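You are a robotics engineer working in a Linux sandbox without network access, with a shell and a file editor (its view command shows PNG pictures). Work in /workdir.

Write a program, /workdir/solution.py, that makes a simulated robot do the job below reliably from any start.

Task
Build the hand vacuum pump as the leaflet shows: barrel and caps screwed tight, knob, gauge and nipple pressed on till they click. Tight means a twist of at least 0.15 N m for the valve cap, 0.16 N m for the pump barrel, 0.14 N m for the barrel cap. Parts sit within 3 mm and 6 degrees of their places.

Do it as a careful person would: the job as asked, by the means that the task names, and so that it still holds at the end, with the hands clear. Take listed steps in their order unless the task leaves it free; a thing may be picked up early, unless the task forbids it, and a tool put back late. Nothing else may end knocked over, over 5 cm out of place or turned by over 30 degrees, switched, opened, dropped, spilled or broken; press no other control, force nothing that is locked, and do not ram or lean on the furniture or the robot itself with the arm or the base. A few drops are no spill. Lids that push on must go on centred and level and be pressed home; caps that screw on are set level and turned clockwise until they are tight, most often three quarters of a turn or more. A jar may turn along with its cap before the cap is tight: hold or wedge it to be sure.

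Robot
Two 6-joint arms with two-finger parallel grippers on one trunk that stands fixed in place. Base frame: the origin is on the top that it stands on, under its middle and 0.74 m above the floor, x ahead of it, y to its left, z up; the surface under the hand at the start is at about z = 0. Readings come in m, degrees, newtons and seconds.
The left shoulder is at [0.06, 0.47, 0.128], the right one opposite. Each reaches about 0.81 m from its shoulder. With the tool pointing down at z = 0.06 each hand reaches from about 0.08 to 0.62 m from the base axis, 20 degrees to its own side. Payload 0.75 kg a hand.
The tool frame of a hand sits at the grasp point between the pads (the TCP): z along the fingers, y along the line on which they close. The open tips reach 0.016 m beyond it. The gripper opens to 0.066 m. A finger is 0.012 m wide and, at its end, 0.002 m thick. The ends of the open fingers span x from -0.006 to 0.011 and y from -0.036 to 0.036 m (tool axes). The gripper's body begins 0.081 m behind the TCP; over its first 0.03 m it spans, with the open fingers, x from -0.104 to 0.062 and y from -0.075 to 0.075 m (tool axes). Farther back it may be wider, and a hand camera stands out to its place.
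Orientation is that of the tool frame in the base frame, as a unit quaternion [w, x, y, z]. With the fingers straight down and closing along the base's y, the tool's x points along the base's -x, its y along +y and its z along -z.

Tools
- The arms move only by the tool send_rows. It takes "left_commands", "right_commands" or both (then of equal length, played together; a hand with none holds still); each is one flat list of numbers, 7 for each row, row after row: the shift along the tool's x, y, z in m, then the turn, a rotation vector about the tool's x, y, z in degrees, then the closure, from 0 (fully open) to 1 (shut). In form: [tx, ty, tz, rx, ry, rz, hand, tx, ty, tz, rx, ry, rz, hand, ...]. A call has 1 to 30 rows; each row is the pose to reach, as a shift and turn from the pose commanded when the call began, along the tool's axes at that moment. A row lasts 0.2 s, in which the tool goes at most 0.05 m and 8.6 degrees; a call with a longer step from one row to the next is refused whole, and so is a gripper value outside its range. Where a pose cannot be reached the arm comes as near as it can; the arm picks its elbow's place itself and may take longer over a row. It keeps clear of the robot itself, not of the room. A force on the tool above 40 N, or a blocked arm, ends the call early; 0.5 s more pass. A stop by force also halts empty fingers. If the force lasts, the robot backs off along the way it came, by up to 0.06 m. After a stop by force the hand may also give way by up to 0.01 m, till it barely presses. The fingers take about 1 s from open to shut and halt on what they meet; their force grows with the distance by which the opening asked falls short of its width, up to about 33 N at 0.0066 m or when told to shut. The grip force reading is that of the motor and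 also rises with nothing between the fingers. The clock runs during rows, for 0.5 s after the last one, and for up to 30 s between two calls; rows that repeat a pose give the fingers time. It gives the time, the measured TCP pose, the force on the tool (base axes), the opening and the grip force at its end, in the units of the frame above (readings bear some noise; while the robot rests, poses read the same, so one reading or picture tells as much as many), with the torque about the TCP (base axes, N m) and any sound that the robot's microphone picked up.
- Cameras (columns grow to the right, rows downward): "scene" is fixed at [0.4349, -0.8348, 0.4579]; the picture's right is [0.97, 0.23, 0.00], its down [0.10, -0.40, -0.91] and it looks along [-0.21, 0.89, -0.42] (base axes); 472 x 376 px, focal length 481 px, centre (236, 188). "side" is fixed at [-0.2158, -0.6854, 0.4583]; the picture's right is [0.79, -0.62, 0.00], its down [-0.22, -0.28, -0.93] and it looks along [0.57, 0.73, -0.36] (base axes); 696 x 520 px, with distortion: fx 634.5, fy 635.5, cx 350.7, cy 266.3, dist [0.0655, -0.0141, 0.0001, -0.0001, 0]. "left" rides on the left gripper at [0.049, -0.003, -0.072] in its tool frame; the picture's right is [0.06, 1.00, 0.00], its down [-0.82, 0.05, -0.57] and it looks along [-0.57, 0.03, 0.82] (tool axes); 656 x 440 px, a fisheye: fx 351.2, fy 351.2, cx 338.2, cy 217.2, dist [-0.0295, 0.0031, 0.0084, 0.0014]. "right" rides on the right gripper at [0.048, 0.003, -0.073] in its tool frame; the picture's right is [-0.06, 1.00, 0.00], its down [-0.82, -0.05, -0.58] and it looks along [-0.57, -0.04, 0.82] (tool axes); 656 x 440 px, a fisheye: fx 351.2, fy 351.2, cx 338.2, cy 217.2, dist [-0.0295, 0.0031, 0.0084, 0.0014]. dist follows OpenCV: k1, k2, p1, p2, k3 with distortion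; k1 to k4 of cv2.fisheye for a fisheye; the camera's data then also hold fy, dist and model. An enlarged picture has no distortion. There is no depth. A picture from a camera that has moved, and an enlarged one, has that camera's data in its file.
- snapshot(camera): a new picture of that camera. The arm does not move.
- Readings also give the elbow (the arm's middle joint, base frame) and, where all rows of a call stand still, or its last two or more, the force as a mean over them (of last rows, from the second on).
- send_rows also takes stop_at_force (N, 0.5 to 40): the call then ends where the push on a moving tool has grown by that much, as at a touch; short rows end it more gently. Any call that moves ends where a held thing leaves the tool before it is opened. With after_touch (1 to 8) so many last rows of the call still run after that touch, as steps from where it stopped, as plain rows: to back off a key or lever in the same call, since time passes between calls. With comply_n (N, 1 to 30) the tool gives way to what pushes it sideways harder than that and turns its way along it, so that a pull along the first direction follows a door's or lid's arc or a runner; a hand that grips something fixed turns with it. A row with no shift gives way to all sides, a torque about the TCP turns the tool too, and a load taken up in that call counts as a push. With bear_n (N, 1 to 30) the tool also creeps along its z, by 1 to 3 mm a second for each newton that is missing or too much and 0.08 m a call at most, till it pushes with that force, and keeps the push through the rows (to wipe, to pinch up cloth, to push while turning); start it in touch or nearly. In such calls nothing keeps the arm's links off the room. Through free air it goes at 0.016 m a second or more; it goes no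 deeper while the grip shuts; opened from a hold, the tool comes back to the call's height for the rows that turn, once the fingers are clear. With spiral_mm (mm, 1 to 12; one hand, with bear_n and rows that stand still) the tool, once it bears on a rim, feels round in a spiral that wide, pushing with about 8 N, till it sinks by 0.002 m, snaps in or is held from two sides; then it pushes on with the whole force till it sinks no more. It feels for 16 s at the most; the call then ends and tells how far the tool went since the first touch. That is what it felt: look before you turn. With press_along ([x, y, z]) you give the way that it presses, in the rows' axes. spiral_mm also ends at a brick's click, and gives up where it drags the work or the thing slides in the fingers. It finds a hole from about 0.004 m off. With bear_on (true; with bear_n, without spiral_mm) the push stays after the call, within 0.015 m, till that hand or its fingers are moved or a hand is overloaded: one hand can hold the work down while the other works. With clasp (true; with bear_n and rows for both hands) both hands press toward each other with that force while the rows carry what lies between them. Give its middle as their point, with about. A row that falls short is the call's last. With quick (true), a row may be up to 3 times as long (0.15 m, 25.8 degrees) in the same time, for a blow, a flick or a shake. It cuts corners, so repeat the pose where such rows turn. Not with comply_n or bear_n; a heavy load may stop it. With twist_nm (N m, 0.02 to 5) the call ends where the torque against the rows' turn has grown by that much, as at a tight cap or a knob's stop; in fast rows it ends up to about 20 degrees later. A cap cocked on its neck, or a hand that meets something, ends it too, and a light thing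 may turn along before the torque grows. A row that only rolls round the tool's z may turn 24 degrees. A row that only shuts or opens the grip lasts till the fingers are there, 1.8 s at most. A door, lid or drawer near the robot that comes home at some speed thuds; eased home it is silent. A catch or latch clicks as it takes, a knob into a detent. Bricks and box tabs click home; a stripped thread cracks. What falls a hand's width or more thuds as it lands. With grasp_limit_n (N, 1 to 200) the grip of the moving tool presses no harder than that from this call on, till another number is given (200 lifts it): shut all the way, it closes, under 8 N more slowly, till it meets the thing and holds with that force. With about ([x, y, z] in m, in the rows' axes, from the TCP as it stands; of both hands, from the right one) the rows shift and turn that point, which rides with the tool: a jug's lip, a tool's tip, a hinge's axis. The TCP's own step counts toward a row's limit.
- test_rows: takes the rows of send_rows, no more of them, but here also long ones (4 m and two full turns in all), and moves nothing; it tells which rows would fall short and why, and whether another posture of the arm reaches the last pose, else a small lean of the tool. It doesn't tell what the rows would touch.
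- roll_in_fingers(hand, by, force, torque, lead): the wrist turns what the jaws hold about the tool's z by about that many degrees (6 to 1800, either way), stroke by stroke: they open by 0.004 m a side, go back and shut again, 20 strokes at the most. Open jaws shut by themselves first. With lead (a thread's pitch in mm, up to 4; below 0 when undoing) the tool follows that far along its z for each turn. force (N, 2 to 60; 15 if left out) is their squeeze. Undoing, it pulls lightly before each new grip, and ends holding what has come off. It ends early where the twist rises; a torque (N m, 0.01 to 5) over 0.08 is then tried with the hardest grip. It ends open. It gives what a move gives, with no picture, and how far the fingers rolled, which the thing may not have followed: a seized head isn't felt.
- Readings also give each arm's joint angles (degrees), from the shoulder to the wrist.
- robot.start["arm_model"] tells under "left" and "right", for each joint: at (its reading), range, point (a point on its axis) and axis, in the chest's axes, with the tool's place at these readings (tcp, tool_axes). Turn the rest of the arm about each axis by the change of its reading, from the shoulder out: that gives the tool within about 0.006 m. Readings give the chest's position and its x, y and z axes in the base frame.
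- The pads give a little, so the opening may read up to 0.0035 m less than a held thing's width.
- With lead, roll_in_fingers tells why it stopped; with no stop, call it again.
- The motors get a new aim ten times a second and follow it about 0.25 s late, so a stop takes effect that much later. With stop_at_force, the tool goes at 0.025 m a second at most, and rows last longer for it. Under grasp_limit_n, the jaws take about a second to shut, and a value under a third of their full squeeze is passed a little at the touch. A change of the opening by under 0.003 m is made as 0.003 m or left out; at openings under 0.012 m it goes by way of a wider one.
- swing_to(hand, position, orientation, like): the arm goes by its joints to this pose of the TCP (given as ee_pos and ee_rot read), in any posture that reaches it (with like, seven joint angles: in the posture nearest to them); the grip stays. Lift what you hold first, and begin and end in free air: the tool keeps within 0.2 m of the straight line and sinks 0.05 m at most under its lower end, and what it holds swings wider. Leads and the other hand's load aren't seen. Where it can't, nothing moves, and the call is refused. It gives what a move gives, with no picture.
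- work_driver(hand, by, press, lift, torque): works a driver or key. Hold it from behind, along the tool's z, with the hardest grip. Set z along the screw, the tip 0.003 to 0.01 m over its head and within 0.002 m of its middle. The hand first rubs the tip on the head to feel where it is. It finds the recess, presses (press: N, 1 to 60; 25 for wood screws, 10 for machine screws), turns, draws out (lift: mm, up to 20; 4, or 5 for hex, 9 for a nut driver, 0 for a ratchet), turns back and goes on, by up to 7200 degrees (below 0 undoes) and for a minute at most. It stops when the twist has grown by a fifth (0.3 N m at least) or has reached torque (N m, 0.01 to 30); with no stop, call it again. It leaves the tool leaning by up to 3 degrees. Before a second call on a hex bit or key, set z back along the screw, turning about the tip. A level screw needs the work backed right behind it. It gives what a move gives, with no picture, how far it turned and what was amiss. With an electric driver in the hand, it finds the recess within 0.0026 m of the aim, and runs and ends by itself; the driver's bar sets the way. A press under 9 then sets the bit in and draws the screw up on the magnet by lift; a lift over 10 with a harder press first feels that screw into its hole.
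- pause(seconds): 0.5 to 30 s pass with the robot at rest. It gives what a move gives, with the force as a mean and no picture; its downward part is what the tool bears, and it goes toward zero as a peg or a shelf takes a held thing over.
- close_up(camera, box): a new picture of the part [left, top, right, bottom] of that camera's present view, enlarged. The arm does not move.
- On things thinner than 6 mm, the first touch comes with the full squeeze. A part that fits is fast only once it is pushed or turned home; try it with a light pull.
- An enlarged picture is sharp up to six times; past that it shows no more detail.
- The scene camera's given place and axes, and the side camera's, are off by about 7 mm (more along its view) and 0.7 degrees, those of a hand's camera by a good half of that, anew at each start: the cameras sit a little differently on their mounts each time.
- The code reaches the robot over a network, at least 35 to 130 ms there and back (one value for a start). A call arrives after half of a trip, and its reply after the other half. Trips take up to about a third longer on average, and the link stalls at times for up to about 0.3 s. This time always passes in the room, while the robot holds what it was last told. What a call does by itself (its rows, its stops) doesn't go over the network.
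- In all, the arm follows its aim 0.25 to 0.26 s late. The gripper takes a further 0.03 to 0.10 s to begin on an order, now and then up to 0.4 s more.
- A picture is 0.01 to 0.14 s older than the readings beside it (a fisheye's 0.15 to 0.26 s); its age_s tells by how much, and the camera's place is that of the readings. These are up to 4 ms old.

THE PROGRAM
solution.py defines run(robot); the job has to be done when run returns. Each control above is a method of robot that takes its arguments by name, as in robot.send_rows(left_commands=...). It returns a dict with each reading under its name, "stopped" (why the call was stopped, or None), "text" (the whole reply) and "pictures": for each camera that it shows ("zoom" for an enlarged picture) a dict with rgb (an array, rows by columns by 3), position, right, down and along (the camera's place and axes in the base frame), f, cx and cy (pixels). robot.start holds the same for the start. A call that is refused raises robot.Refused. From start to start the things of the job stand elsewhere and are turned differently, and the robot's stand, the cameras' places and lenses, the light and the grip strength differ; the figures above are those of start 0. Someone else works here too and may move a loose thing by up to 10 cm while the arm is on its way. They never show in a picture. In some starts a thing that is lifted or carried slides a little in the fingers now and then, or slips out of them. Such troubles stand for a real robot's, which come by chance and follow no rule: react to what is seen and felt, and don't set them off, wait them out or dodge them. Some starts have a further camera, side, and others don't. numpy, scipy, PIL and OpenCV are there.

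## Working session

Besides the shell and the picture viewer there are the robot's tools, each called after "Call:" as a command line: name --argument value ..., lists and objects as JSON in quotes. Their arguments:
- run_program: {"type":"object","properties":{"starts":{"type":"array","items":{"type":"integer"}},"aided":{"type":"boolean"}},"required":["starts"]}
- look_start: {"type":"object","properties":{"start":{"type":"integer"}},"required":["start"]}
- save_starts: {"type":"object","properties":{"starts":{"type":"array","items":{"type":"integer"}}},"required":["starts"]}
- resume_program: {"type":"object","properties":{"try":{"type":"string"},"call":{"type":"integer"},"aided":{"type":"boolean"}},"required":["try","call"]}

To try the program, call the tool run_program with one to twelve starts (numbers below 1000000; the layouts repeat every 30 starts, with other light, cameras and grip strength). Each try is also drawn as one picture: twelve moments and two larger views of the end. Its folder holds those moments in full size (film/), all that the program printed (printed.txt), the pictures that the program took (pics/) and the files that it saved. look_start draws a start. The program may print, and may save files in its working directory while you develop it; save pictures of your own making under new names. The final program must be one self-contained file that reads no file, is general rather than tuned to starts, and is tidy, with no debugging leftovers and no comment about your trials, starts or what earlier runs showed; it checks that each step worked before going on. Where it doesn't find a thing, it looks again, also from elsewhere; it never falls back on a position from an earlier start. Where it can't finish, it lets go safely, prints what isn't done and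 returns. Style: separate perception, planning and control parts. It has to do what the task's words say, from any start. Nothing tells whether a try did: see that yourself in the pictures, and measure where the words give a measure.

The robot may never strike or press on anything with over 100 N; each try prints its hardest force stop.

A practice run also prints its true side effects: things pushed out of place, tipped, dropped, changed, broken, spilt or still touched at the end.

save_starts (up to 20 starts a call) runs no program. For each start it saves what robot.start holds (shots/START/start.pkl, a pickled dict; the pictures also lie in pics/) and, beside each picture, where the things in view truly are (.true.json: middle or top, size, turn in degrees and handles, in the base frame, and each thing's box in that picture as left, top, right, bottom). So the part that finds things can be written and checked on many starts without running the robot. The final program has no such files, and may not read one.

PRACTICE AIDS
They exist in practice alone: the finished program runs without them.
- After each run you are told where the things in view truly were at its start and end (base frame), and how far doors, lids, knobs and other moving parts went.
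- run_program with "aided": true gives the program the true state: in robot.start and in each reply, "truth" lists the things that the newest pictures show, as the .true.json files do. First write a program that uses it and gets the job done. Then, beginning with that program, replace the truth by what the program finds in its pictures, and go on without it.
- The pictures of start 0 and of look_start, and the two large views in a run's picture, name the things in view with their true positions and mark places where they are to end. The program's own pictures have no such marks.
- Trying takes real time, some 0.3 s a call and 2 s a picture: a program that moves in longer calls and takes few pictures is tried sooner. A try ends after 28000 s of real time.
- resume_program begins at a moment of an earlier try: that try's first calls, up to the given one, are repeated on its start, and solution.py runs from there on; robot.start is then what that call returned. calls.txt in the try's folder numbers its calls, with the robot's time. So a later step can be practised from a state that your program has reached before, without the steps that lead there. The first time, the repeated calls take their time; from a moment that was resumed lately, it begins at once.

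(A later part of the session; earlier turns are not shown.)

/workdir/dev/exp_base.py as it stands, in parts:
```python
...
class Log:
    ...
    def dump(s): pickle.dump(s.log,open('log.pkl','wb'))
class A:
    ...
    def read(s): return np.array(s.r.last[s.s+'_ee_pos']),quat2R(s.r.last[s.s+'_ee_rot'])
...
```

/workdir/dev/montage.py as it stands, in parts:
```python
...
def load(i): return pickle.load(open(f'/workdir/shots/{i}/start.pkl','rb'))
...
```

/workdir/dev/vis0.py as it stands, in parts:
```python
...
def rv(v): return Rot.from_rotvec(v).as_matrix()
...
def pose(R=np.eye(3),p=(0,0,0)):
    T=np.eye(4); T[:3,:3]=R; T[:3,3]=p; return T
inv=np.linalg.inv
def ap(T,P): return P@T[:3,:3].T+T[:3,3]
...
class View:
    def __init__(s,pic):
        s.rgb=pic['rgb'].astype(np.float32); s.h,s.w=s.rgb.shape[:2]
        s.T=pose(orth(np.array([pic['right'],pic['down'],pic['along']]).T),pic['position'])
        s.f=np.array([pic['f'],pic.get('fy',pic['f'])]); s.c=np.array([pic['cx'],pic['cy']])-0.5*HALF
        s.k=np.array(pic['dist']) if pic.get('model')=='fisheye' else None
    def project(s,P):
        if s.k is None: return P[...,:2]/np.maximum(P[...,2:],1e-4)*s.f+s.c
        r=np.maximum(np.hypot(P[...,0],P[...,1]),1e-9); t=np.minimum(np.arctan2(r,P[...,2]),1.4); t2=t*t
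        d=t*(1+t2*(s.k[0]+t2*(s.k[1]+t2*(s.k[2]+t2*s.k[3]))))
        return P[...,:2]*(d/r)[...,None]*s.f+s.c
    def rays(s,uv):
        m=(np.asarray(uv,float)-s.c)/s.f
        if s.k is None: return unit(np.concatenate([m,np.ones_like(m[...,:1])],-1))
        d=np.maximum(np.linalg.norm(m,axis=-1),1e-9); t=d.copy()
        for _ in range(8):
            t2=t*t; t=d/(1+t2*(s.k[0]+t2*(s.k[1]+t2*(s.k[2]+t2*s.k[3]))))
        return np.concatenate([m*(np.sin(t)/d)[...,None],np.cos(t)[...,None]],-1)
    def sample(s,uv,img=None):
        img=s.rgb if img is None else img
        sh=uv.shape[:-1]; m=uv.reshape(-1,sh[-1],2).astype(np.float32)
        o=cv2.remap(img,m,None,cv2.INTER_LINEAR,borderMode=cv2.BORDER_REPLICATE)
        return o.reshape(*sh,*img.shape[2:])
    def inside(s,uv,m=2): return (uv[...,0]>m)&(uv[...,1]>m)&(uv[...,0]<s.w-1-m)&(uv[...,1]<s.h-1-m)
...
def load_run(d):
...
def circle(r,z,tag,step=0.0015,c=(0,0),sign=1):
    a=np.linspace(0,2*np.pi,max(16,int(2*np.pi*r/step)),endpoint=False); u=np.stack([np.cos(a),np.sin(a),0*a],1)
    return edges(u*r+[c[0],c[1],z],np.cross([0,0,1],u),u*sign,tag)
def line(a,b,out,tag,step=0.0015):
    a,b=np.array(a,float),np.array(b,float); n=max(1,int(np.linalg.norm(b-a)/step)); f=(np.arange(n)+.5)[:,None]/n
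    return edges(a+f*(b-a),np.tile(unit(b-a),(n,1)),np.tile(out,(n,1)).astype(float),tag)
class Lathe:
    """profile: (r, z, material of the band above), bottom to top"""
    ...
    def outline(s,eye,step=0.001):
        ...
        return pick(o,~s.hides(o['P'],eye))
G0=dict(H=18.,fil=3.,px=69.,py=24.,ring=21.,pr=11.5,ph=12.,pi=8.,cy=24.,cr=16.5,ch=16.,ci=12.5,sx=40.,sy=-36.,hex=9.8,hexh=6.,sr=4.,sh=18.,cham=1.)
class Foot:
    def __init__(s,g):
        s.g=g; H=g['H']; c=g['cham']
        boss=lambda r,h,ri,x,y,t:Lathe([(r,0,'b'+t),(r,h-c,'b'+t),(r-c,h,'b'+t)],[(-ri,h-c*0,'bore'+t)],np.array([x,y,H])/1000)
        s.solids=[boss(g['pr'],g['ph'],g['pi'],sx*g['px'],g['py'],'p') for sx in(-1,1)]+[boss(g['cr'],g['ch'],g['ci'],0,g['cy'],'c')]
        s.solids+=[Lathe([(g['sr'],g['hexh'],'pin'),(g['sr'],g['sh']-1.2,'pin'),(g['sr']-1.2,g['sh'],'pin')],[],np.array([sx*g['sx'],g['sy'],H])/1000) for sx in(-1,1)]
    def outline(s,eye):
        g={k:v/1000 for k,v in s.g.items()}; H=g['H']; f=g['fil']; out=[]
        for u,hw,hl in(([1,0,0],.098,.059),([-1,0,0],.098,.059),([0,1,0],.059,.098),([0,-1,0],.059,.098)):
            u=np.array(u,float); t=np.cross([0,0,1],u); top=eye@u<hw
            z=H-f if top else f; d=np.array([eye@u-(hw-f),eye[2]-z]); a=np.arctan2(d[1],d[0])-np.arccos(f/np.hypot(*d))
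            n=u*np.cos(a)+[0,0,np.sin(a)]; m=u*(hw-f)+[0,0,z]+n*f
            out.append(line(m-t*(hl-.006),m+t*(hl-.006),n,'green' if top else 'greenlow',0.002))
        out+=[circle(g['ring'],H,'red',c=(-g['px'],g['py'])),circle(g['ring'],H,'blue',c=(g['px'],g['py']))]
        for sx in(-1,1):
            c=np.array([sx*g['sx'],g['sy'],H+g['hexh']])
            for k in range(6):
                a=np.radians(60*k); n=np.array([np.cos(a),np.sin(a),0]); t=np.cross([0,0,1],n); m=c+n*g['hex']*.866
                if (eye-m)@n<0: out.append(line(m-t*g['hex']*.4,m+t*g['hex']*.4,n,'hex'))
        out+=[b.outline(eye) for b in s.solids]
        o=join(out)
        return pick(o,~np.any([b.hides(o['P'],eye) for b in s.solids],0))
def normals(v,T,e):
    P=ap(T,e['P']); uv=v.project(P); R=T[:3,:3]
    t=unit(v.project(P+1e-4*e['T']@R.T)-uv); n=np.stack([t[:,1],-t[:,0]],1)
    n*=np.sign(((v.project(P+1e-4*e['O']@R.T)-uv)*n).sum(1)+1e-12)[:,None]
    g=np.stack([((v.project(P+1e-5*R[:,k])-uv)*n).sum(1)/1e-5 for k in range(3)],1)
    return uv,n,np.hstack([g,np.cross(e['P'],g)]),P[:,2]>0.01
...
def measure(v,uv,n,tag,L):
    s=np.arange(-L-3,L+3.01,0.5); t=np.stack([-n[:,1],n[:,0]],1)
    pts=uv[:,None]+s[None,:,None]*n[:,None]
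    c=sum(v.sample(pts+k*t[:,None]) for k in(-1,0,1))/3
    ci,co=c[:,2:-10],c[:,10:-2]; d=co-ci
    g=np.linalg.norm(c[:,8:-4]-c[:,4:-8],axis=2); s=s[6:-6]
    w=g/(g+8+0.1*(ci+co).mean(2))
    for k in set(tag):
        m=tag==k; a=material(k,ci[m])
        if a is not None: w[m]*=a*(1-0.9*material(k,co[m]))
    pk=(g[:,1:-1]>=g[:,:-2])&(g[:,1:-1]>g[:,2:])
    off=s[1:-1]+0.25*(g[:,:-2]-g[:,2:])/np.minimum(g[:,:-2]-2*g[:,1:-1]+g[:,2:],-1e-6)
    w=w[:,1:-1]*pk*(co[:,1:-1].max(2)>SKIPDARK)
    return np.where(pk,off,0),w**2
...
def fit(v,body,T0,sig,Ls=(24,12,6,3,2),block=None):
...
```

View /workdir/dev/img/a.png

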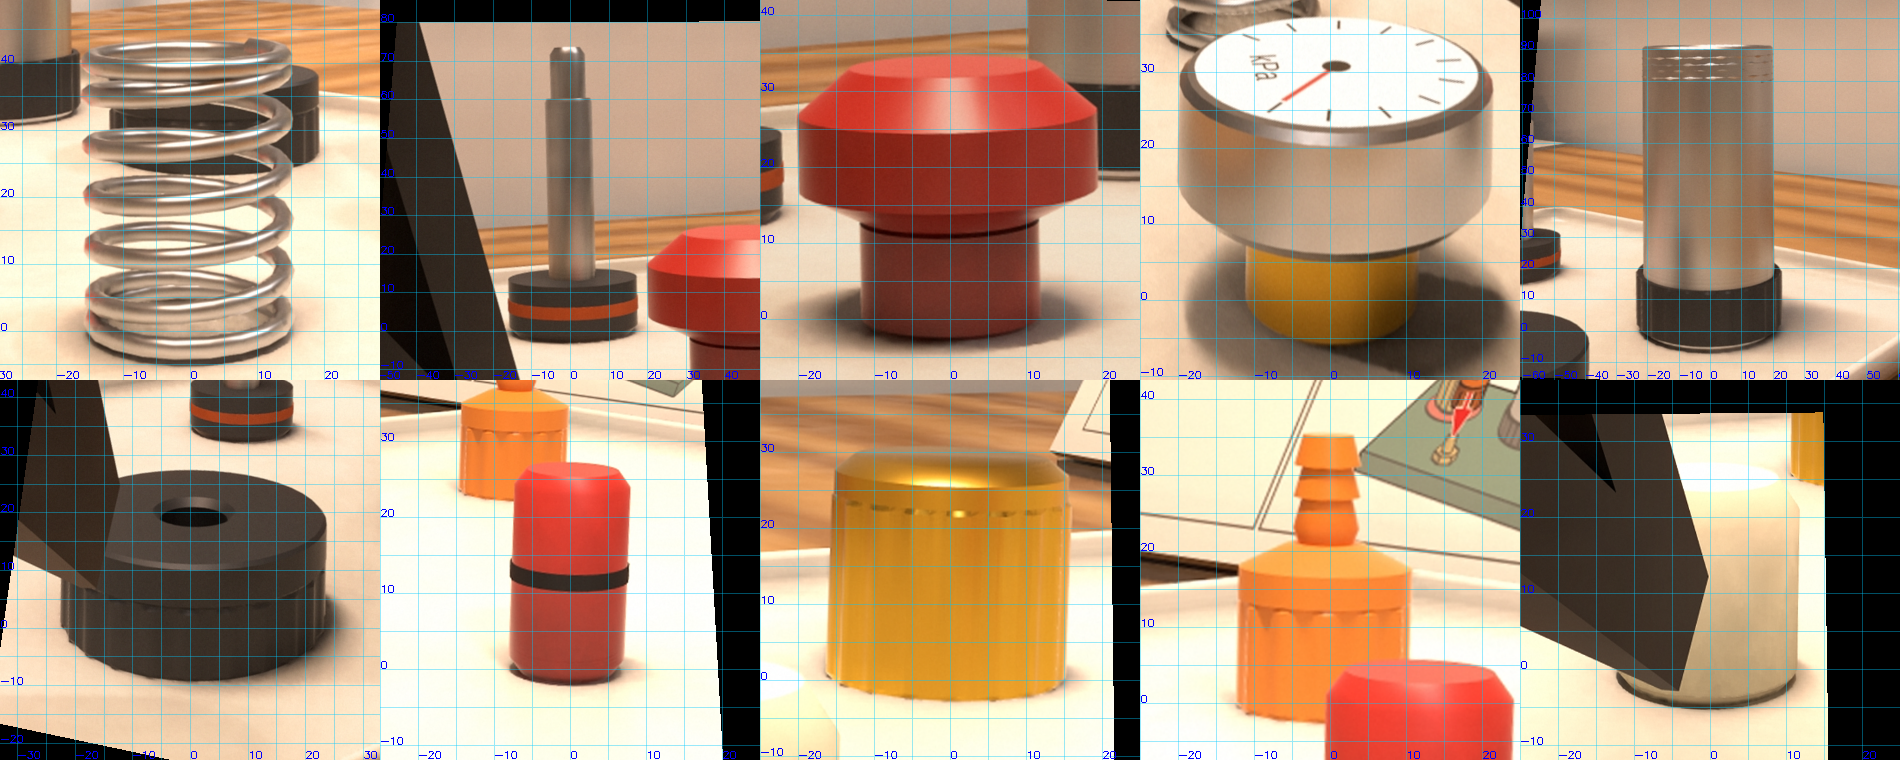

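```bash
cd /workdir; cat > dev/b4.py <<'E'
import sys; sys.path.insert(0,'dev')
from vis0 import *
from scipy.spatial import cKDTree
V=load_run('runs/008_start10')[1]
Z=[x for x in V if x['cam']=='zoom']
POS=dict(spring=(0.27,-0.182),piston=(0.446,-0.182),barrel=(0.446,-0.278),bcap=(0.358,-0.278),knob=(0.358,-0.182),gauge=(0.27,-0.278),filter=(0.267,0.214),inlet=(0.355,0.213),outlet=(0.443,0.212),cap=(0.356,0.309),nipple=(0.444,0.308))
def LL(pr,marks=()): return Lathe([(r,z,'any') for r,z in pr],[(r,z,'any') for r,z in marks])
M=dict(
 inlet=(dict(r=7.4,h=25.6,rb=6.2,zb=1.5,rt=5.9,zt=23.8,o1=12,o2=14),lambda g:LL([(g['rb'],0),(g['r'],g['zb']),(g['r'],g['zt']),(g['rt'],g['h'])],[(g['r']+.2,g['o1']),(g['r']+.2,g['o2'])]),'h',[24,29,25,30,27]),
 cap=(dict(r=15.8,h=29.4,r2=15.2,z2=23.5,zt=27,rt=12.5),lambda g:LL([(g['r'],0),(g['r'],g['z2']),(g['r2'],g['z2']+.1),(g['r2'],g['zt']),(g['rt'],g['h'])]),'h',[26,31]),
 nipple=(dict(r=11,z1=17.5,z2=21.5,rs=3.5,rb=4.3,rt=3.3,h=35),lambda g:LL([(g['r'],0),(g['r'],g['z1']),(g['rs'],g['z2']),(g['rb'],g['z2']+1.5),(g['rb'],g['h']-4),(g['rt'],g['h'])]),'h',[27,32]),
 knob=(dict(rs=11.8,z1=13.5,r=19.8,z2=17.5,z3=27,rt=13.5,h=34.3),lambda g:LL([(g['rs']-.6,0),(g['rs'],.6),(g['rs'],g['z1']),(g['r'],g['z2']),(g['r'],g['z3']),(g['rt'],g['h'])]),'h',[12,21]),
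 gauge=(dict(rs=11,z1=15,r=20,z2=16.3,z3=27.8,rt=18.3,h=29.2),lambda g:LL([(g['rs']-.6,0),(g['rs'],.6),(g['rs'],g['z1']),(g['r']-1.3,g['z1']),(g['r'],g['z2']),(g['r'],g['z3']),(g['rt'],g['h'])],[(g['rt'],g['h'])]),'r',[16,22]),
 piston=(dict(r=16.3,z1=14,rr=5.8,z2=60,rt=4.4,h=73.3,o1=5,o2=8.5),lambda g:LL([(g['r']-1,0),(g['r'],1),(g['r'],g['z1']),(g['rr'],g['z1']),(g['rr'],g['z2']),(g['rt'],g['z2']),(g['rt'],g['h']-1.2),(g['rt']-1,g['h'])],[(g['r']+.1,g['o1']),(g['r']+.1,g['o2']),(g['rr'],g['z1'])]),'h',[11,18]),
 barrel=(dict(rc=23.3,z1=18,r=20.6,h=90.2,ri=16.8),lambda g:LL([(g['rc'],0),(g['rc'],g['z1']),(g['r'],g['z1']),(g['r'],g['h']-.8),(g['r']-.8,g['h'])],[(g['ri'],g['h']-.8),(g['r'],g['z1'])]),'h',[14,19]),
 bcap=(dict(r=25.8,z1=13,r2=25.3,h=19.8,ri=6.5),lambda g:LL([(g['r'],0),(g['r'],g['z1']),(g['r2'],g['z1']+.1),(g['r2'],g['h']-1),(g['r2']-1,g['h'])],[(g['ri'],g['h']-1.2)]),'r',[15,20]),
 filter=(dict(r=11.8,rb=10,zb=1.5,zt=22,rt=8,h=25.6),lambda g:LL([(g['rb'],0),(g['r'],g['zb']),(g['r'],g['zt']),(g['rt'],g['h'])],[(g['rt'],g['h'])]),'r',[23,28]),
)
def coarse(v,body,T,R=120):
    e=body.outline(inv(T)[:3,3]); uv,n,J,ok=normals(v,T,e); k=max(1,len(uv)//150); uv,n=uv[::k],n[::k]
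    b=cv2.GaussianBlur(v.rgb,(0,0),4); gx,gy=cv2.Sobel(b,-1,1,0)/8,cv2.Sobel(b,-1,0,1)/8
    s=np.arange(-R,R+1,4); S=np.stack(np.meshgrid(s,s),-1).reshape(-1,1,2); p=uv+S
    g=np.linalg.norm(v.sample(p,gx)*n[:,:1]+v.sample(p,gy)*n[:,1:],axis=2); o=np.linalg.norm(v.sample(p,gy)*n[:,:1]-v.sample(p,gx)*n[:,1:],axis=2)
    sc=(np.maximum(g-o,0)/(g+o+1)*v.inside(p)).mean(1); d=S[sc.argmax(),0]
    c=T[:3,3]; r=v.rays(v.project(c)+d); T=T.copy(); T[:3,3]=r*np.linalg.norm(c); return T
def refine(out,g,names,make,Ls,sig):
    S=np.zeros((len(names),len(names))); b=np.zeros(len(names)); new=[]; tot=[]
    for v,T in out:
        T,info=fit(v,make(g),T,sig,Ls); new.append((v,T))
        eye=inv(T)[:3,3]; D=[]
        for k in names:
            e2=make(dict(g,**{k:g[k]+0.02})).outline(eye); i=cKDTree(e2['P']).query(info['e']['P'])[1]
            ok=np.linalg.norm(e2['P'][i]-info['e']['P'],axis=1)<0.0008
            D.append(np.clip(((v.project(ap(T,e2['P'][i]))-info['uv'])*info['n']).sum(1)/0.02*ok,-40,40))
        D=np.array(D).T; J=info['J']; w=info['a']; r=info['res']
        Q=np.linalg.solve(J.T@(J*w[:,None])+np.diag(1/np.array(sig)**2),J.T@(D*w[:,None])); Dp=D-J@Q
        S+=Dp.T@(Dp*w[:,None]); b+=Dp.T@(w*r); tot.append([w.mean(),np.sqrt(np.average(r**2,weights=w))])
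    d=np.linalg.solve(S+np.eye(len(b))*100,b)
    return new,dict(g,**{k:round(float(g[k]+dd),2) for k,dd in zip(names,d)}),np.round(tot,2).tolist()
if __name__=='__main__':
  ims=[]
  for n,(g,make,anchor,idx) in M.items():
    out=[]
    for i in idx:
        v=View(Z[i]['pic']); T=inv(v.T)@pose(p=(*POS['outlet' if i in(25,30) else n],0.004)); out.append((v,coarse(v,make(g),T,220)))
    sig=[.01]*3+[.02]*3
    out=[(v,fit(v,make(g),T,sig,(32,20,12))[0]) for v,T in out]
    for Ls in[(16,12),(12,8),(8,6),(6,4),(4,4),(4,3)]:
        out,g,tot=refine(out,g,[k for k in g if k!=anchor],make,Ls,sig)
    print(n,g,tot)
    for v,T in out[:2]:
        info=fit(v,make(g),T,sig,(3,))[1]; im=cv2.resize(v.rgb.astype(np.uint8)[:,:,::-1],(300,300),interpolation=cv2.INTER_AREA)
        for p,a in zip(info['uv'],info['a']): cv2.circle(im,tuple((p*300/656).astype(int).tolist()),1,(0,255,0) if a>.5 else (255,0,255),-1)
        ims.append(im[::-1,::-1])
  cv2.imwrite('dev/img/a.png',np.vstack([np.hstack(ims[k*6:k*6+6]) for k in range(3)]))
E
time python3 dev/b4.py
```

```text
inlet {'r': 7.29, 'h': 25.6, 'rb': 5.75, 'zb': 2.26, 'rt': 5.92, 'zt': 23.55, 'o1': 12.07, 'o2': 14.16} [[0.83, 0.52], [0.79, 0.57], [0.86, 0.5], [0.86, 0.49], [0.86, 0.45]]
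cap {'r': 15.98, 'h': 29.4, 'r2': 15.66, 'z2': 23.49, 'zt': 27.06, 'rt': 12.76} [[0.77, 0.53], [0.68, 0.53]]
nipple {'r': 11.13, 'z1': 18.01, 'z2': 21.74, 'rs': 3.9, 'rb': 4.13, 'rt': 3.34, 'h': 35} [[0.67, 0.48], [0.76, 0.68]]
knob {'rs': 12.13, 'z1': 13.72, 'r': 20.24, 'z2': 17.78, 'z3': 28.03, 'rt': 12.86, 'h': 34.3} [[0.81, 0.46], [0.84, 0.34]]
gauge {'rs': 11.04, 'z1': 15.46, 'r': 20, 'z2': 15.88, 'z3': 28.15, 'rt': 18.22, 'h': 29.4} [[0.87, 0.4], [0.6, 0.6]]
piston {'r': 16.56, 'z1': 14.17, 'rr': 5.96, 'z2': 60.19, 'rt': 4.47, 'h': 73.3, 'o1': 6.05, 'o2': 9.3} [[0.83, 0.47], [0.82, 0.55]]
barrel {'rc': 23.3, 'z1': 17.48, 'r': 21.11, 'h': 90.2, 'ri': 16.93} [[0.86, 0.47], [0.81, 0.62]]
bcap {'r': 25.8, 'z1': 13.32, 'r2': 25.92, 'h': 19.36, 'ri': 6.21} [[0.69, 0.58], [0.64, 0.58]]
filter {'r': 11.8, 'rb': 9.69, 'zb': 1.88, 'zt': 22.01, 'rt': 8.79, 'h': 25.79} [[0.39, 0.6], [0.59, 0.52]]
real	0m13.616s
user	0m11.663s
sys	0m2.076s
```

View /workdir/dev/img/a.png

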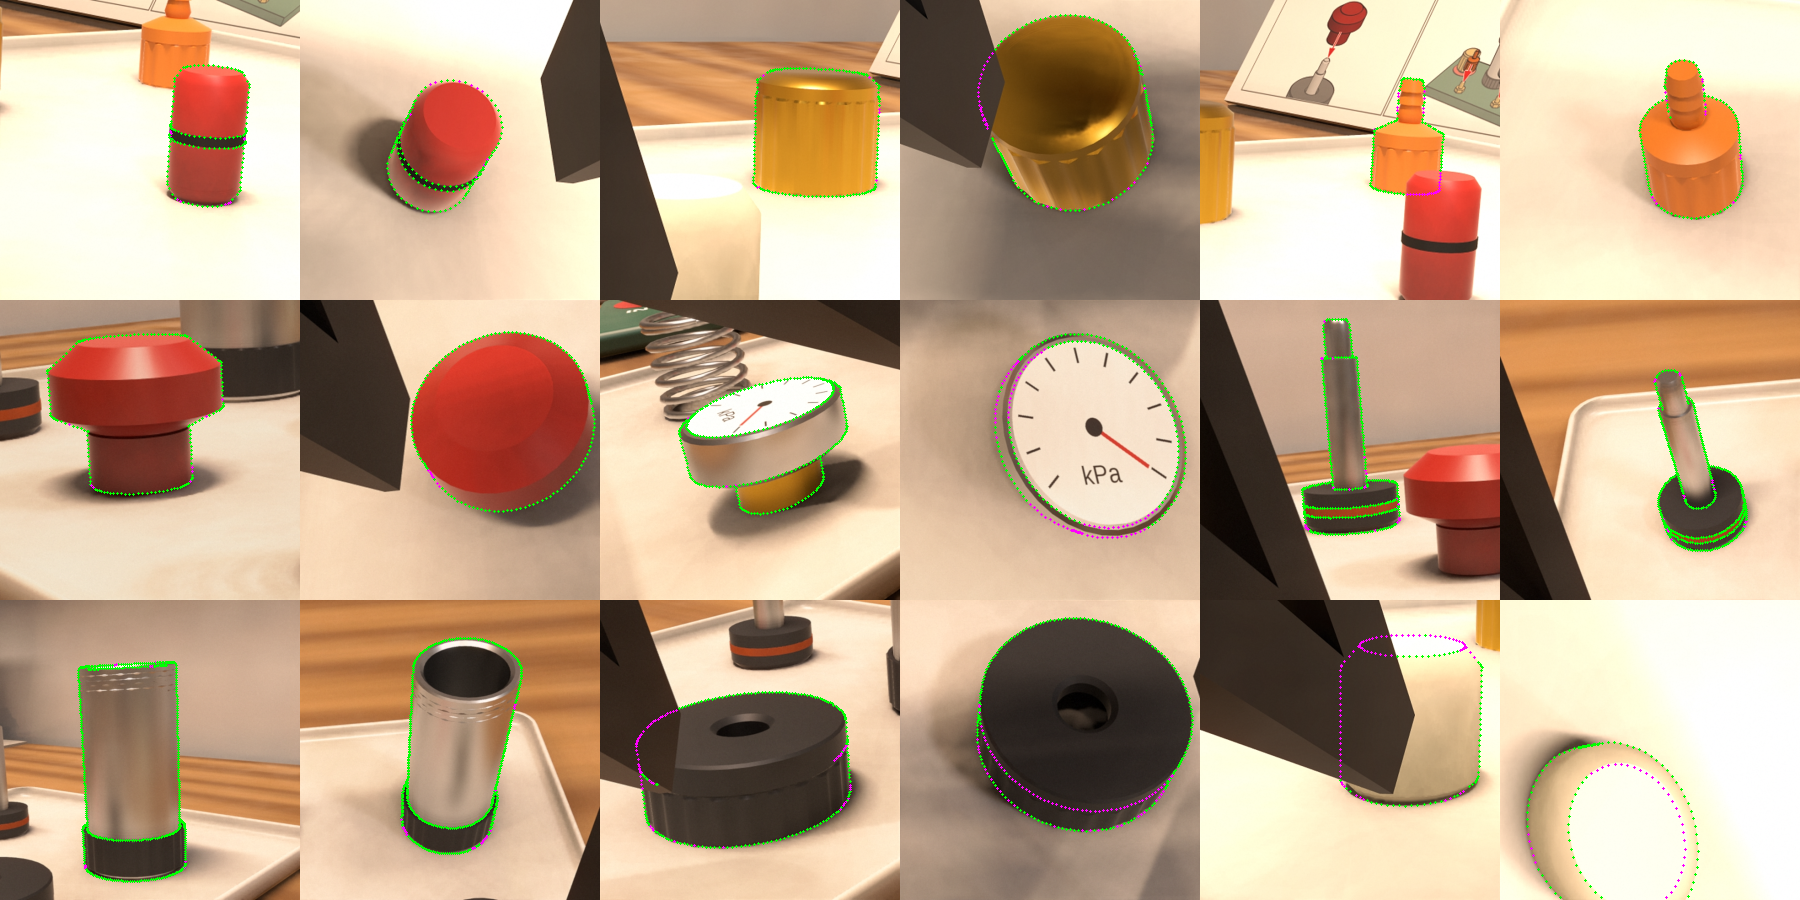

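```bash
cd /workdir; python3 - <<'E'
s=open('dev/vis0.py').read()
s=s.replace("if (eye-m)@n<0: out.append(line(m-t*g['hex']*.4,m+t*g['hex']*.4,n,'hex'))","if (eye-m)@n>0: m=m-[0,0,g['hexh']]\n                out.append(line(m-t*g['hex']*.4,m+t*g['hex']*.4,n,'hex'))")
s=s.replace("z=H-f if top else f;","z=H-f if top else f+g['low'];").replace("cham=1.)","cham=1.,low=2.,W=59.,pc=1.2,ic=1.)")
s=s.replace("(([1,0,0],.098,.059),([-1,0,0],.098,.059),([0,1,0],.059,.098),([0,-1,0],.059,.098))","(([1,0,0],.098,.059),([-1,0,0],.098,.059),([0,1,0],g['W'],.098),([0,-1,0],g['W'],.098))")
s=s.replace("g['sh']-1.2,'pin'),(g['sr']-1.2","g['sh']-g['pc'],'pin'),(g['sr']-g['pc']").replace("h-c*0,'bore'","h-g['ic'],'bore'")
s=s.replace("e=body.outline(inv(T)[:3,3]); uv","e=body.outline(inv(T)[:3,3]); uv")
open('dev/vis0.py','w').write(s)
E
cat > dev/b5.py <<'E'
import sys; sys.path.insert(0,'dev')
from vis0 import *
from scipy.spatial import cKDTree
W=pose(rv([0,0,np.radians(-7)]),[0.344,-0.006,0])
g=dict(G0,H=18,fil=3.5,px=68.4,py=23.3,ring=21.2,pr=11.5,ph=13,pi=8.,cy=19.3,cr=16.6,ch=15.3,ci=12.3,sx=39,sy=-36.6,hex=9.3,hexh=5.8,sr=4,sh=18.5)
groups=[]
for run in('005','006','008'):
    for x in load_run(f'runs/{run}_start10')[1]:
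        if x['i']==0 or x['tag'] in('fingers','partsR','partsL') or (x['tag'] or '').startswith('rep'): continue
        if x['cam']=='zoom': groups[-1][1].append(View(x['pic']))
        else:
            v=View(x['pic']); groups.append([fit(v,Foot(g),inv(v.T)@W,[.015]*3+[.06]*3,(48,32,24,12,6,3))[0],[v]])
names=list(g)
for it,L in enumerate([4,4,3,3,3,2.5,2.5,2.5]):
    S=np.zeros((len(names),)*2); b=np.zeros(len(names)); tot=[]; F=Foot(g); Fs=[Foot(dict(g,**{k:g[k]+0.02})) for k in names]; st=[]
    for G in groups:
        T=G[0]; eye=inv(T)[:3,3]; e=F.outline(eye); dP=[]
        for F2 in Fs:
            P2=F2.outline(eye)['P']; d=P2[cKDTree(P2).query(e['P'])[1]]-e['P']; dP.append(d*(np.linalg.norm(d,axis=1)<0.00006)[:,None]/0.02)
        dP=np.array(dP); JJ=[];DD=[];ww=[];rr=[]
        for v in G[1]:
            z=v.f[0]/351; uv,n,J,ok=normals(v,T,e); ok&=v.inside(uv,4)
            if ok.sum()<3: continue
            Lz=L*z**(.8 if it<3 else .5)
            off,w=measure(v,uv[ok],n[ok],e['tag'][ok],round(Lz*2)/2); k=w*np.exp(-.5*(off/(Lz/3))**2); t=k.sum(1)
            JJ.append(J[ok]); DD.append(np.einsum('knj,nj->nk',dP[:,ok],J[ok,:3])); ww.append(t/(t+.05)/z); rr.append((k*off).sum(1)/(t+1e-9))
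        J,D,w,r=map(np.concatenate,(JJ,DD,ww,rr))
        A=np.linalg.inv(J.T@(J*w[:,None])+np.eye(6)*100); Q=A@(J.T@(D*w[:,None])); x=A@(J.T@(w*r)); Dp=D-J@Q
        S+=Dp.T@(Dp*w[:,None]); b+=Dp.T@(w*(r-J@x)); st.append((x,Q)); tot.append([w.sum(),np.sqrt(np.average((r-J@x)**2,weights=w))])
    d=np.linalg.solve(S+np.eye(len(b))*20,b)
    for G,(x,Q) in zip(groups,st): x=x-Q@d; G[0]=G[0]@pose(rv(x[3:]),x[:3])
    g={k:round(float(g[k]+dd),2) for k,dd in zip(names,d)}
    print(np.mean(tot,0).round(3))
print(g); pickle.dump(g,open('dev/footg.pkl','wb'))
ims=[]
for G in groups:
    for v in G[1][1:]:
        e=Foot(g).outline(inv(G[0])[:3,3]); im=cv2.resize(v.rgb.astype(np.uint8)[:,:,::-1],(328,328),interpolation=cv2.INTER_AREA)
        for p in v.project(ap(G[0],e['P'])): cv2.circle(im,tuple((np.clip(p,-99,999)/2).astype(int).tolist()),1,(255,0,255),-1)
        ims.append(im[::-1,::-1])
cv2.imwrite('dev/img/a.png',np.vstack([np.hstack([ims[i] for i in r]) for r in([1,3,4,5,6],[7,8,9,10,12])]))
E
time python3 dev/b5.py
```

```text
[550.31    0.773]
[555.752   0.619]
[5.44839e+02 5.27000e-01]
[5.44305e+02 4.98000e-01]
[5.44244e+02 4.92000e-01]
[5.35796e+02 4.61000e-01]
[5.35493e+02 4.58000e-01]
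[5.35528e+02 4.57000e-01]
{'H': 16.61, 'fil': 5.54, 'px': 68.19, 'py': 23.05, 'ring': 21.1, 'pr': 11.46, 'ph': 13.68, 'pi': 8.0, 'cy': 19.09, 'cr': 16.44, 'ch': 15.81, 'ci': 12.3, 'sx': 38.91, 'sy': -36.92, 'hex': 8.86, 'hexh': 6.37, 'sr': 3.96, 'sh': 17.75, 'cham': 1.06, 'low': 3.24, 'W': 58.75, 'pc': 1.34, 'ic': 1.0}
real	0m52.286s
user	0m49.919s
sys	0m0.683s
```

View /workdir/dev/img/a.png

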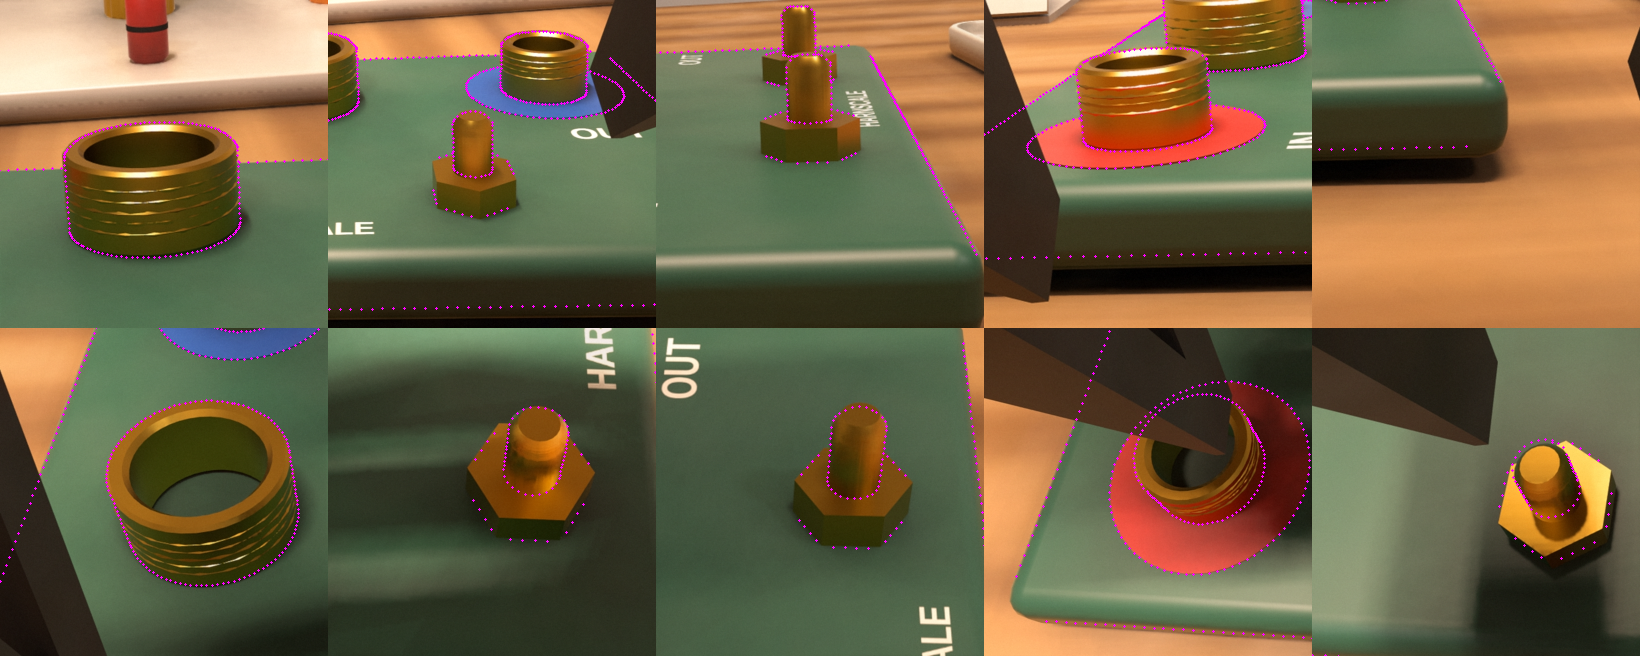

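```bash
cd /workdir; cat > dev/b6.py <<'E'
import sys; sys.path.insert(0,'dev')
from vis0 import *
for x in load_run('runs/008_start10')[1]:
    if x['cam'] in('left','right'): base=View(x['pic']); continue
    if x['cam']!='zoom': continue
    z=View(x['pic']); U,Vv=np.meshgrid(np.arange(0,656.),np.arange(0,656.)); uv=base.project(z.rays(np.stack([U,Vv],-1)))
    if not base.inside(uv).mean()>.9: continue
    w=base.sample(uv).mean(2); k=z.f[0]/351; a=cv2.GaussianBlur(z.rgb.mean(2),(0,0),k*0.9)
    M=np.eye(2,3,dtype=np.float32)
    try: cc,M=cv2.findTransformECC(a[20:-20,20:-20],w[20:-20,20:-20],M,cv2.MOTION_TRANSLATION,(3,50,1e-5),None,1)
    except Exception: continue
    print(uv[328,328].round(0),round(k,1),(M[:,2]/k).round(2),round(cc,3),((z.T-base.T)[:3,3]*1000).round(1))
E
python3 dev/b6.py
```

```text
[297. 203.] 7.0 [-0.32 -0.15] 0.988 [0. 0. 0.]
[403. 182.] 6.3 [ 0.03 -0.1 ] 0.968 [ 0.  -0.1  0. ]
[262. 151.] 5.9 [-0.12  0.01] 0.991 [ 0.  -0.1  0. ]
[421. 271.] 5.1 [ 0.05 -0.32] 0.989 [0. 0. 0.]
[302. 190.] 5.8 [-0.08  0.04] 0.915 [0. 0. 0.]
[302. 316.] 7.0 [-0.4  -0.13] 0.973 [0. 0. 0.]
[468. 124.] 3.6 [-0.06  0.27] 0.995 [0. 0. 0.]
[324. 235.] 5.3 [-0.41 -0.02] 0.995 [0. 0. 0.]
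[435. 124.] 5.1 [-0.14  0.02] 0.983 [0. 0. 0.]
[227. 112.] 4.8 [-0.53  0.26] 0.961 [0. 0. 0.]
[291. 195.] 5.1 [-0.12 -0.2 ] 0.966 [0.  0.1 0. ]
[428. 242.] 5.7 [0.14 0.38] 0.989 [0.  0.1 0. ]
[377. 209.] 7.0 [0.46 0.23] 0.981 [0.  0.2 0. ]
[201. 211.] 6.6 [-0.33 -0.49] 0.993 [0.  0.2 0. ]
[307. 241.] 3.8 [-0.01  0.03] 0.976 [0. 0. 0.]
[402. 156.] 5.2 [0.11 0.28] 0.99 [0. 0. 0.]
[546. 111.] 3.1 [0.14 0.22] 0.984 [-0.1  0.   0. ]
[415. 277.] 4.5 [-0.01 -0.08] 0.993 [ 0.   0.  -0.1]
[276. 296.] 3.5 [-0.34 -0.43] 0.987 [ 0.   0.  -0.1]
[266. 157.] 5.7 [-0.35 -0.57] 0.993 [-0.1  0.  -0.1]
[416. 154.] 6.2 [ 0.02 -0.02] 0.989 [-0.1  0.  -0.1]
[463. 171.] 5.6 [0.37 0.71] 0.99 [0. 0. 0.]
[336. 197.] 7.0 [-0.27 -0.19] 0.953 [0. 0. 0.]
[264. 211.] 7.0 [-0.39 -0.1 ] 0.975 [0. 0. 0.]
[421. 221.] 7.0 [-0.05 -0.37] 0.963 [0. 0. 0.]
[346. 230.] 7.0 [-0.24 -0.62] 0.95 [0. 0. 0.]
[254. 148.] 7.0 [-0.52 -0.01] 0.987 [0. 0. 0.]
[263. 264.] 7.0 [-0.66  0.33] 0.964 [0. 0. 0.]
[426. 160.] 6.1 [0.33 0.33] 0.94 [0. 0. 0.]
[399. 276.] 7.0 [-0.18 -0.11] 0.976 [0. 0. 0.]
```

```bash
cd /workdir; python3 - <<'E'
s=open('dev/b5.py').read()
s=s[:s.index("ims=[]\nfor G in groups")]
s=s.replace("names=list(g)","g=pickle.load(open('dev/footg.pkl','rb')); g.update(H=18,fil=4,ic=0,pi=8.9,ci=13.2); names=[k for k in g if k not in('H','ic')]; K=np.zeros(5)")
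s=s.replace("S=np.zeros((len(names),)*2); b=np.zeros(len(names))","S=np.zeros((len(names)+5,)*2); b=np.zeros(len(names)+5)")
s=s.replace("DD.append(np.einsum('knj,nj->nk',dP[:,ok],J[ok,:3]))","m=uv[ok]-v.c; rr2=(m*m).sum(1)/(300*z)**2; DD.append(np.hstack([np.einsum('knj,nj->nk',dP[:,ok],J[ok,:3]),np.stack([m[:,0]*n[ok,0]*.01,m[:,1]*n[ok,1]*.01,n[ok,0]*z,n[ok,1]*z,(m*n[ok]).sum(1)*rr2*.01],1)]))")
s=s.replace("    print(np.mean","    print(d[-5:].round(2))\n    for G in groups:\n        for v in G[1]:\n            z=v.f[0]/351; v.c=v.c+d[-3:-1]*z; v.f=v.f*(1+d[-5:-3]*.01)\n        G[1][0].k=G[1][0].k+[d[-1]*.01*(351/300)**2,0,0,0]\n    print(np.mean")
s=s.replace("pickle.dump(g,open('dev/footg.pkl','wb'))","print(groups[0][1][0].f,groups[0][1][0].c,groups[0][1][0].k); print(np.round(tot,2).tolist())")
s=s.replace("if x['cam']=='zoom': groups","if x['cam']=='left': continue\n        if x['cam']=='zoom': groups")
open('dev/b7.py','w').write(s)
E
python3 dev/b7.py
```

```text
[ 0.12  0.15  0.31 -0.34  0.25]
[708.431   0.782]Traceback (most recent call last):
  File "/workdir/dev/b7.py", line 16, in <module>
    S=np.zeros((len(names)+5,)*2); b=np.zeros(len(names)+5); tot=[]; F=Foot(g); Fs=[Foot(dict(g,**{k:g[k]+0.02})) for k in names]; st=[]
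                                                                       ~~~~^^^
  File "/workdir/dev/vis0.py", line 102, in __init__
    s.g=g; H=g['H']; c=g['cham']
             ~^^^^^
KeyError: 'H'
```

```bash
cd /workdir; sed -i 's/    g={k:round(float(g\[k\]+dd),2) for k,dd in zip(names,d)}/    g.update({k:round(float(g[k]+dd),2) for k,dd in zip(names,d)})/' dev/b7.py; python3 dev/b7.py
```

```text
[ 0.12  0.15  0.31 -0.34  0.25]
[708.431   0.782]
[-0.35 -0.59  0.04 -0.01  0.29]
[7.16627e+02 7.08000e-01]
[-0.37 -0.5  -0.18  0.11  0.04]
[5.35006e+02 5.30000e-01]
[-0.19 -0.28 -0.11  0.24  0.15]
[6.97071e+02 6.13000e-01]
[-0.15 -0.22 -0.1   0.26  0.12]
[7.00845e+02 6.08000e-01]
[-0.1  -0.13 -0.04  0.27  0.06]
[6.83117e+02 5.79000e-01]
[-0.06 -0.08 -0.04  0.21  0.05]
[6.84392e+02 5.78000e-01]
[-0.05 -0.06 -0.05  0.16  0.03]
[6.85524e+02 5.78000e-01]
{'H': 18, 'fil': 6.18, 'px': 67.94, 'py': 22.85, 'ring': 21.04, 'pr': 11.41, 'ph': 13.13, 'pi': 8.49, 'cy': 18.89, 'cr': 16.41, 'ch': 15.29, 'ci': 12.91, 'sx': 38.78, 'sy': -36.97, 'hex': 8.85, 'hexh': 6.26, 'sr': 3.95, 'sh': 17.62, 'cham': 0.18, 'low': 4.53, 'W': 58.87, 'pc': 1.08, 'ic': 0}
[347.22653684 345.17836412] [337.52955576 217.57576431] [-0.01583781  0.0031      0.0084      0.0014    ]
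[[691.13, 0.44], [657.99, 0.55], [666.11, 0.52], [625.32, 0.51], [554.91, 0.53], [483.31, 0.55], [611.95, 0.58], [684.06, 0.53], [544.26, 0.6], [654.28, 0.56], [540.92, 0.61], [708.99, 0.56], [682.5, 0.59], [734.77, 0.57], [668.36, 0.58], [735.35, 0.52], [777.14, 0.49], [774.62, 0.49], [1420.84, 0.56], [621.4, 0.88], [610.22, 0.7], [758.49, 0.66], [560.12, 0.68]]
```

```bash
cd /workdir; cat > dev/b8.py <<'E'
import sys; sys.path.insert(0,'dev')
from vis0 import *
W=pose(rv([0,0,np.radians(-7)]),[0.344,-0.006,0])
g=pickle.load(open('dev/footg.pkl','rb')); g.update(H=18,fil=4,low=2,cham=1); F=Foot(g)
V=[x for x in load_run('runs/005_start10')[1] if x['tag']=='views']
ims=[]
for x in [V[1],V[4],V[12],V[3]]:
    v=View(x['pic']); T,info=fit(v,F,inv(v.T)@W,[.015]*3+[.06]*3,(48,32,24,12,6,3,3,3))
    im=cv2.resize(v.rgb.astype(np.uint8)[:,:,::-1],None,fx=1.4,fy=1.4)
    for p,n,r,a in zip(info['uv'],info['n'],info['res'],info['a']):
        if a>.5: cv2.line(im,tuple((p*1.4).astype(int).tolist()),tuple(((p+n*r*12)*1.4).astype(int).tolist()),(255,255,0) if r>0 else (255,0,255),1)
    ims.append(im[:400,100:800])
cv2.imwrite('dev/img/a.png',np.vstack([np.hstack(ims[:2]),np.hstack(ims[2:])]))
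v=View(V[4]['pic']); print(v.rgb[150,494:508].astype(int).tolist())
E
python3 dev/b8.py
```

```text
[[142, 148, 120], [119, 131, 100], [113, 128, 97], [115, 131, 98], [113, 131, 96], [110, 130, 96], [109, 128, 96], [112, 130, 98], [110, 130, 97], [108, 128, 95], [107, 127, 94], [110, 128, 95], [108, 128, 94], [107, 128, 96]]
```

View /workdir/dev/img/a.png

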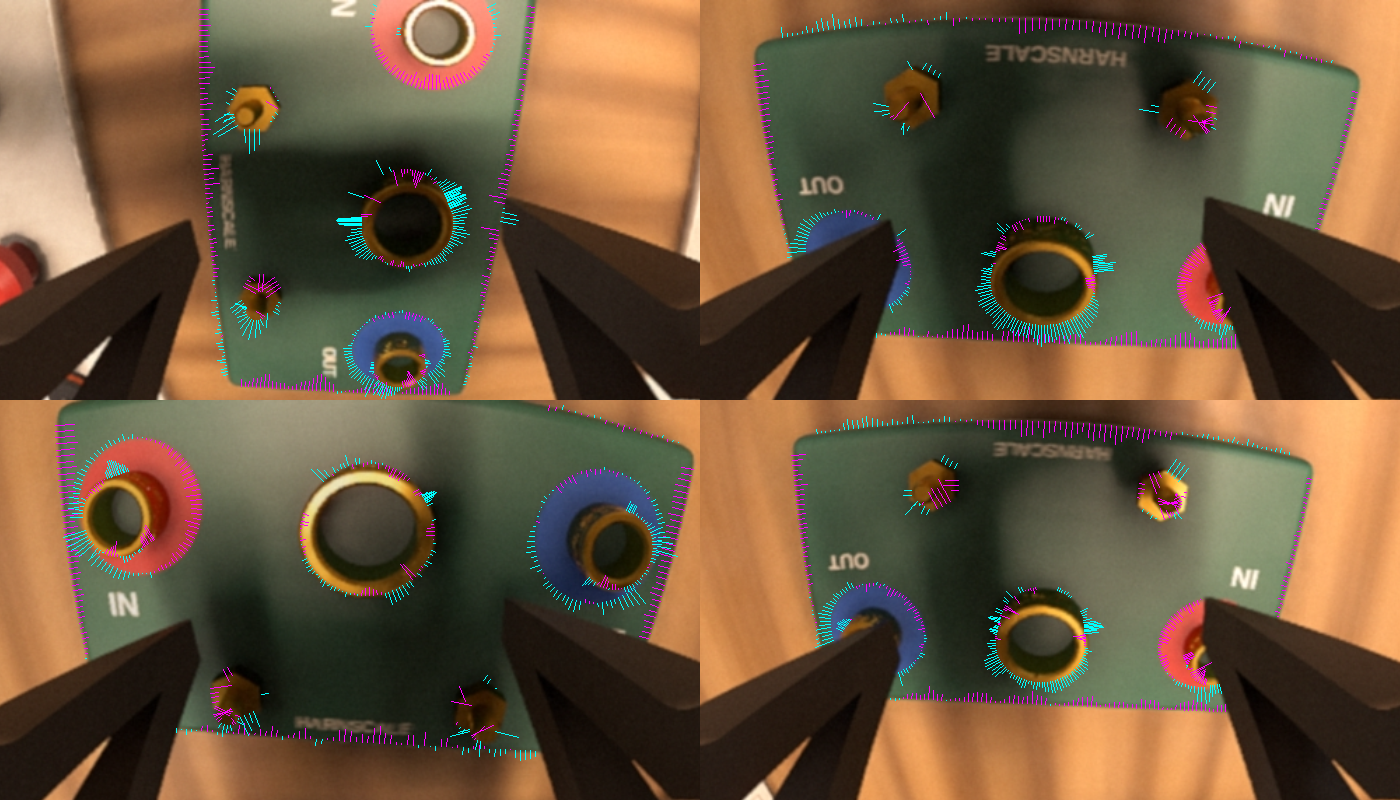

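```bash
cd /workdir; cat > dev/b9.py <<'E'
import sys; sys.path.insert(0,'dev')
from vis0 import *
# chromatic aberration from neutral, strong edges
for i in range(0,30,4):
  d=pickle.load(open(f'shots/{i}/start.pkl','rb')); o=[]
  for cam in('left','right'):
    im=(d['pictures'][cam]['rgb']/255.)**2.2; im=im.astype(np.float32)
    b=cv2.GaussianBlur(im,(0,0),1); G=b[...,1]; gx,gy=cv2.Sobel(G,-1,1,0)/8,cv2.Sobel(G,-1,0,1)/8; g=np.hypot(gx,gy)
    ys,xs=np.nonzero((g>0.04)&(g>=cv2.dilate(g,np.ones((3,3)))*.95)); ok=(xs>8)&(ys>8)&(xs<647)&(ys<431); ys,xs=ys[ok],xs[ok]
    n=np.stack([gx[ys,xs],gy[ys,xs]],1)/g[ys,xs,None]; s=np.arange(-5,5.1,.5); p=(np.stack([xs,ys],1)[:,None]+s[None,:,None]*n[:,None]).astype(np.float32)
    c=cv2.remap(im,p,None,cv2.INTER_LINEAR); lo,hi=c[:,:3].mean(1),c[:,-3:].mean(1)
    ok=((hi-lo).min(1)>.15)&(lo.max(1)<.08)&(hi.max(1)<.97)
    e=-(((c-lo[:,None])/(hi-lo+1e-9)[:,None])[:,3:-3].sum(1))*.5
    rad=((np.stack([xs,ys],1)-[328,220])*n).sum(1); A=np.stack([rad/100,np.ones(len(rad))],1)[ok]
    o.append([np.linalg.lstsq(A,(e[:,k]-e[:,1])[ok],rcond=None)[0].round(2).tolist() for k in(0,2)])
    if i==0: print(np.median(((c-lo[:,None])/(hi-lo+1e-9)[:,None])[ok][...,1],0).round(2))
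  print(i,o)
E
python3 dev/b9.py
sed -i 's/^    ci,co=c\[:,2:-10\],c\[:,10:-2\]; d=co-ci/    ci,co=c[:,2:-10],c[:,10:-2]; cl=sum(v.sample(pts+k*t[:,None],v.lin) for k in(-1,0,1))\/3; gl=np.linalg.norm(cl[:,8:-4]-cl[:,4:-8],axis=2)/; s/^    pk=(g\[:,1:-1\]/    g=gl; pk=(g[:,1:-1]/; s/s.h,s.w=s.rgb.shape\[:2\]/s.h,s.w=s.rgb.shape[:2]; s.lin=(s.rgb\/255)**GAM*255/; s/^HALF=1/HALF=1; GAM=2.2/' dev/vis0.py; python3 dev/b7.py | tail -5
```

```text
[ 0.    0.   -0.   -0.   -0.   -0.01 -0.01 -0.    0.04  0.26  0.52  0.83
  1.06  1.07  1.06  1.04  1.02  1.01  1.    1.    1.  ]
[ 0.    0.   -0.   -0.   -0.   -0.   -0.    0.01  0.06  0.26  0.48  0.75
  0.99  1.02  1.03  1.01  1.    1.    1.    1.    1.  ]
0 [[[-0.01, 0.11], [0.01, -0.1]], [[0.0, 0.02], [0.01, -0.05]]]
4 [[[-0.0, 0.02], [0.01, -0.01]], [[-0.0, 0.03], [-0.0, -0.02]]]
8 [[[-0.01, 0.03], [0.03, 0.01]], [[-0.01, 0.05], [0.0, -0.07]]]
12 [[[-0.0, 0.06], [-0.0, -0.07]], [[0.0, 0.06], [0.01, -0.04]]]
16 [[[0.0, 0.07], [0.0, -0.04]], [[-0.0, 0.04], [-0.0, -0.07]]]
20 [[[-0.01, 0.06], [0.02, -0.04]], [[-0.01, 0.02], [0.01, -0.04]]]
24 [[[0.0, 0.04], [0.0, -0.02]], [[-0.01, 0.06], [0.01, -0.07]]]
28 [[[-0.0, 0.06], [0.01, -0.05]], [[-0.0, 0.03], [-0.0, -0.03]]]
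[-0.03 -0.03  0.    0.03 -0.02]
[6.58812e+02 5.52000e-01]
{'H': 18, 'fil': 5.97, 'px': 67.9, 'py': 22.83, 'ring': 20.86, 'pr': 11.5, 'ph': 13.37, 'pi': 8.9, 'cy': 18.88, 'cr': 16.41, 'ch': 15.52, 'ci': 13.24, 'sx': 38.73, 'sy': -36.92, 'hex': 8.88, 'hexh': 6.19, 'sr': 4.01, 'sh': 17.64, 'cham': 0.55, 'low': 4.86, 'W': 58.91, 'pc': 1.1, 'ic': 0}
[348.90588146 347.27909609] [337.6083908  217.80290084] [-0.02014441  0.0031      0.0084      0.0014    ]
[[663.11, 0.42], [642.71, 0.5], [649.98, 0.49], [601.22, 0.51], [522.06, 0.54], [468.09, 0.55], [592.66, 0.55], [649.82, 0.52], [517.31, 0.58], [624.17, 0.52], [507.3, 0.62], [671.67, 0.56], [655.04, 0.55], [696.52, 0.53], [631.66, 0.56], [710.97, 0.46], [756.02, 0.42], [762.59, 0.48], [1369.97, 0.53], [608.98, 0.83], [602.49, 0.71], [713.35, 0.6], [534.99, 0.67]]
```

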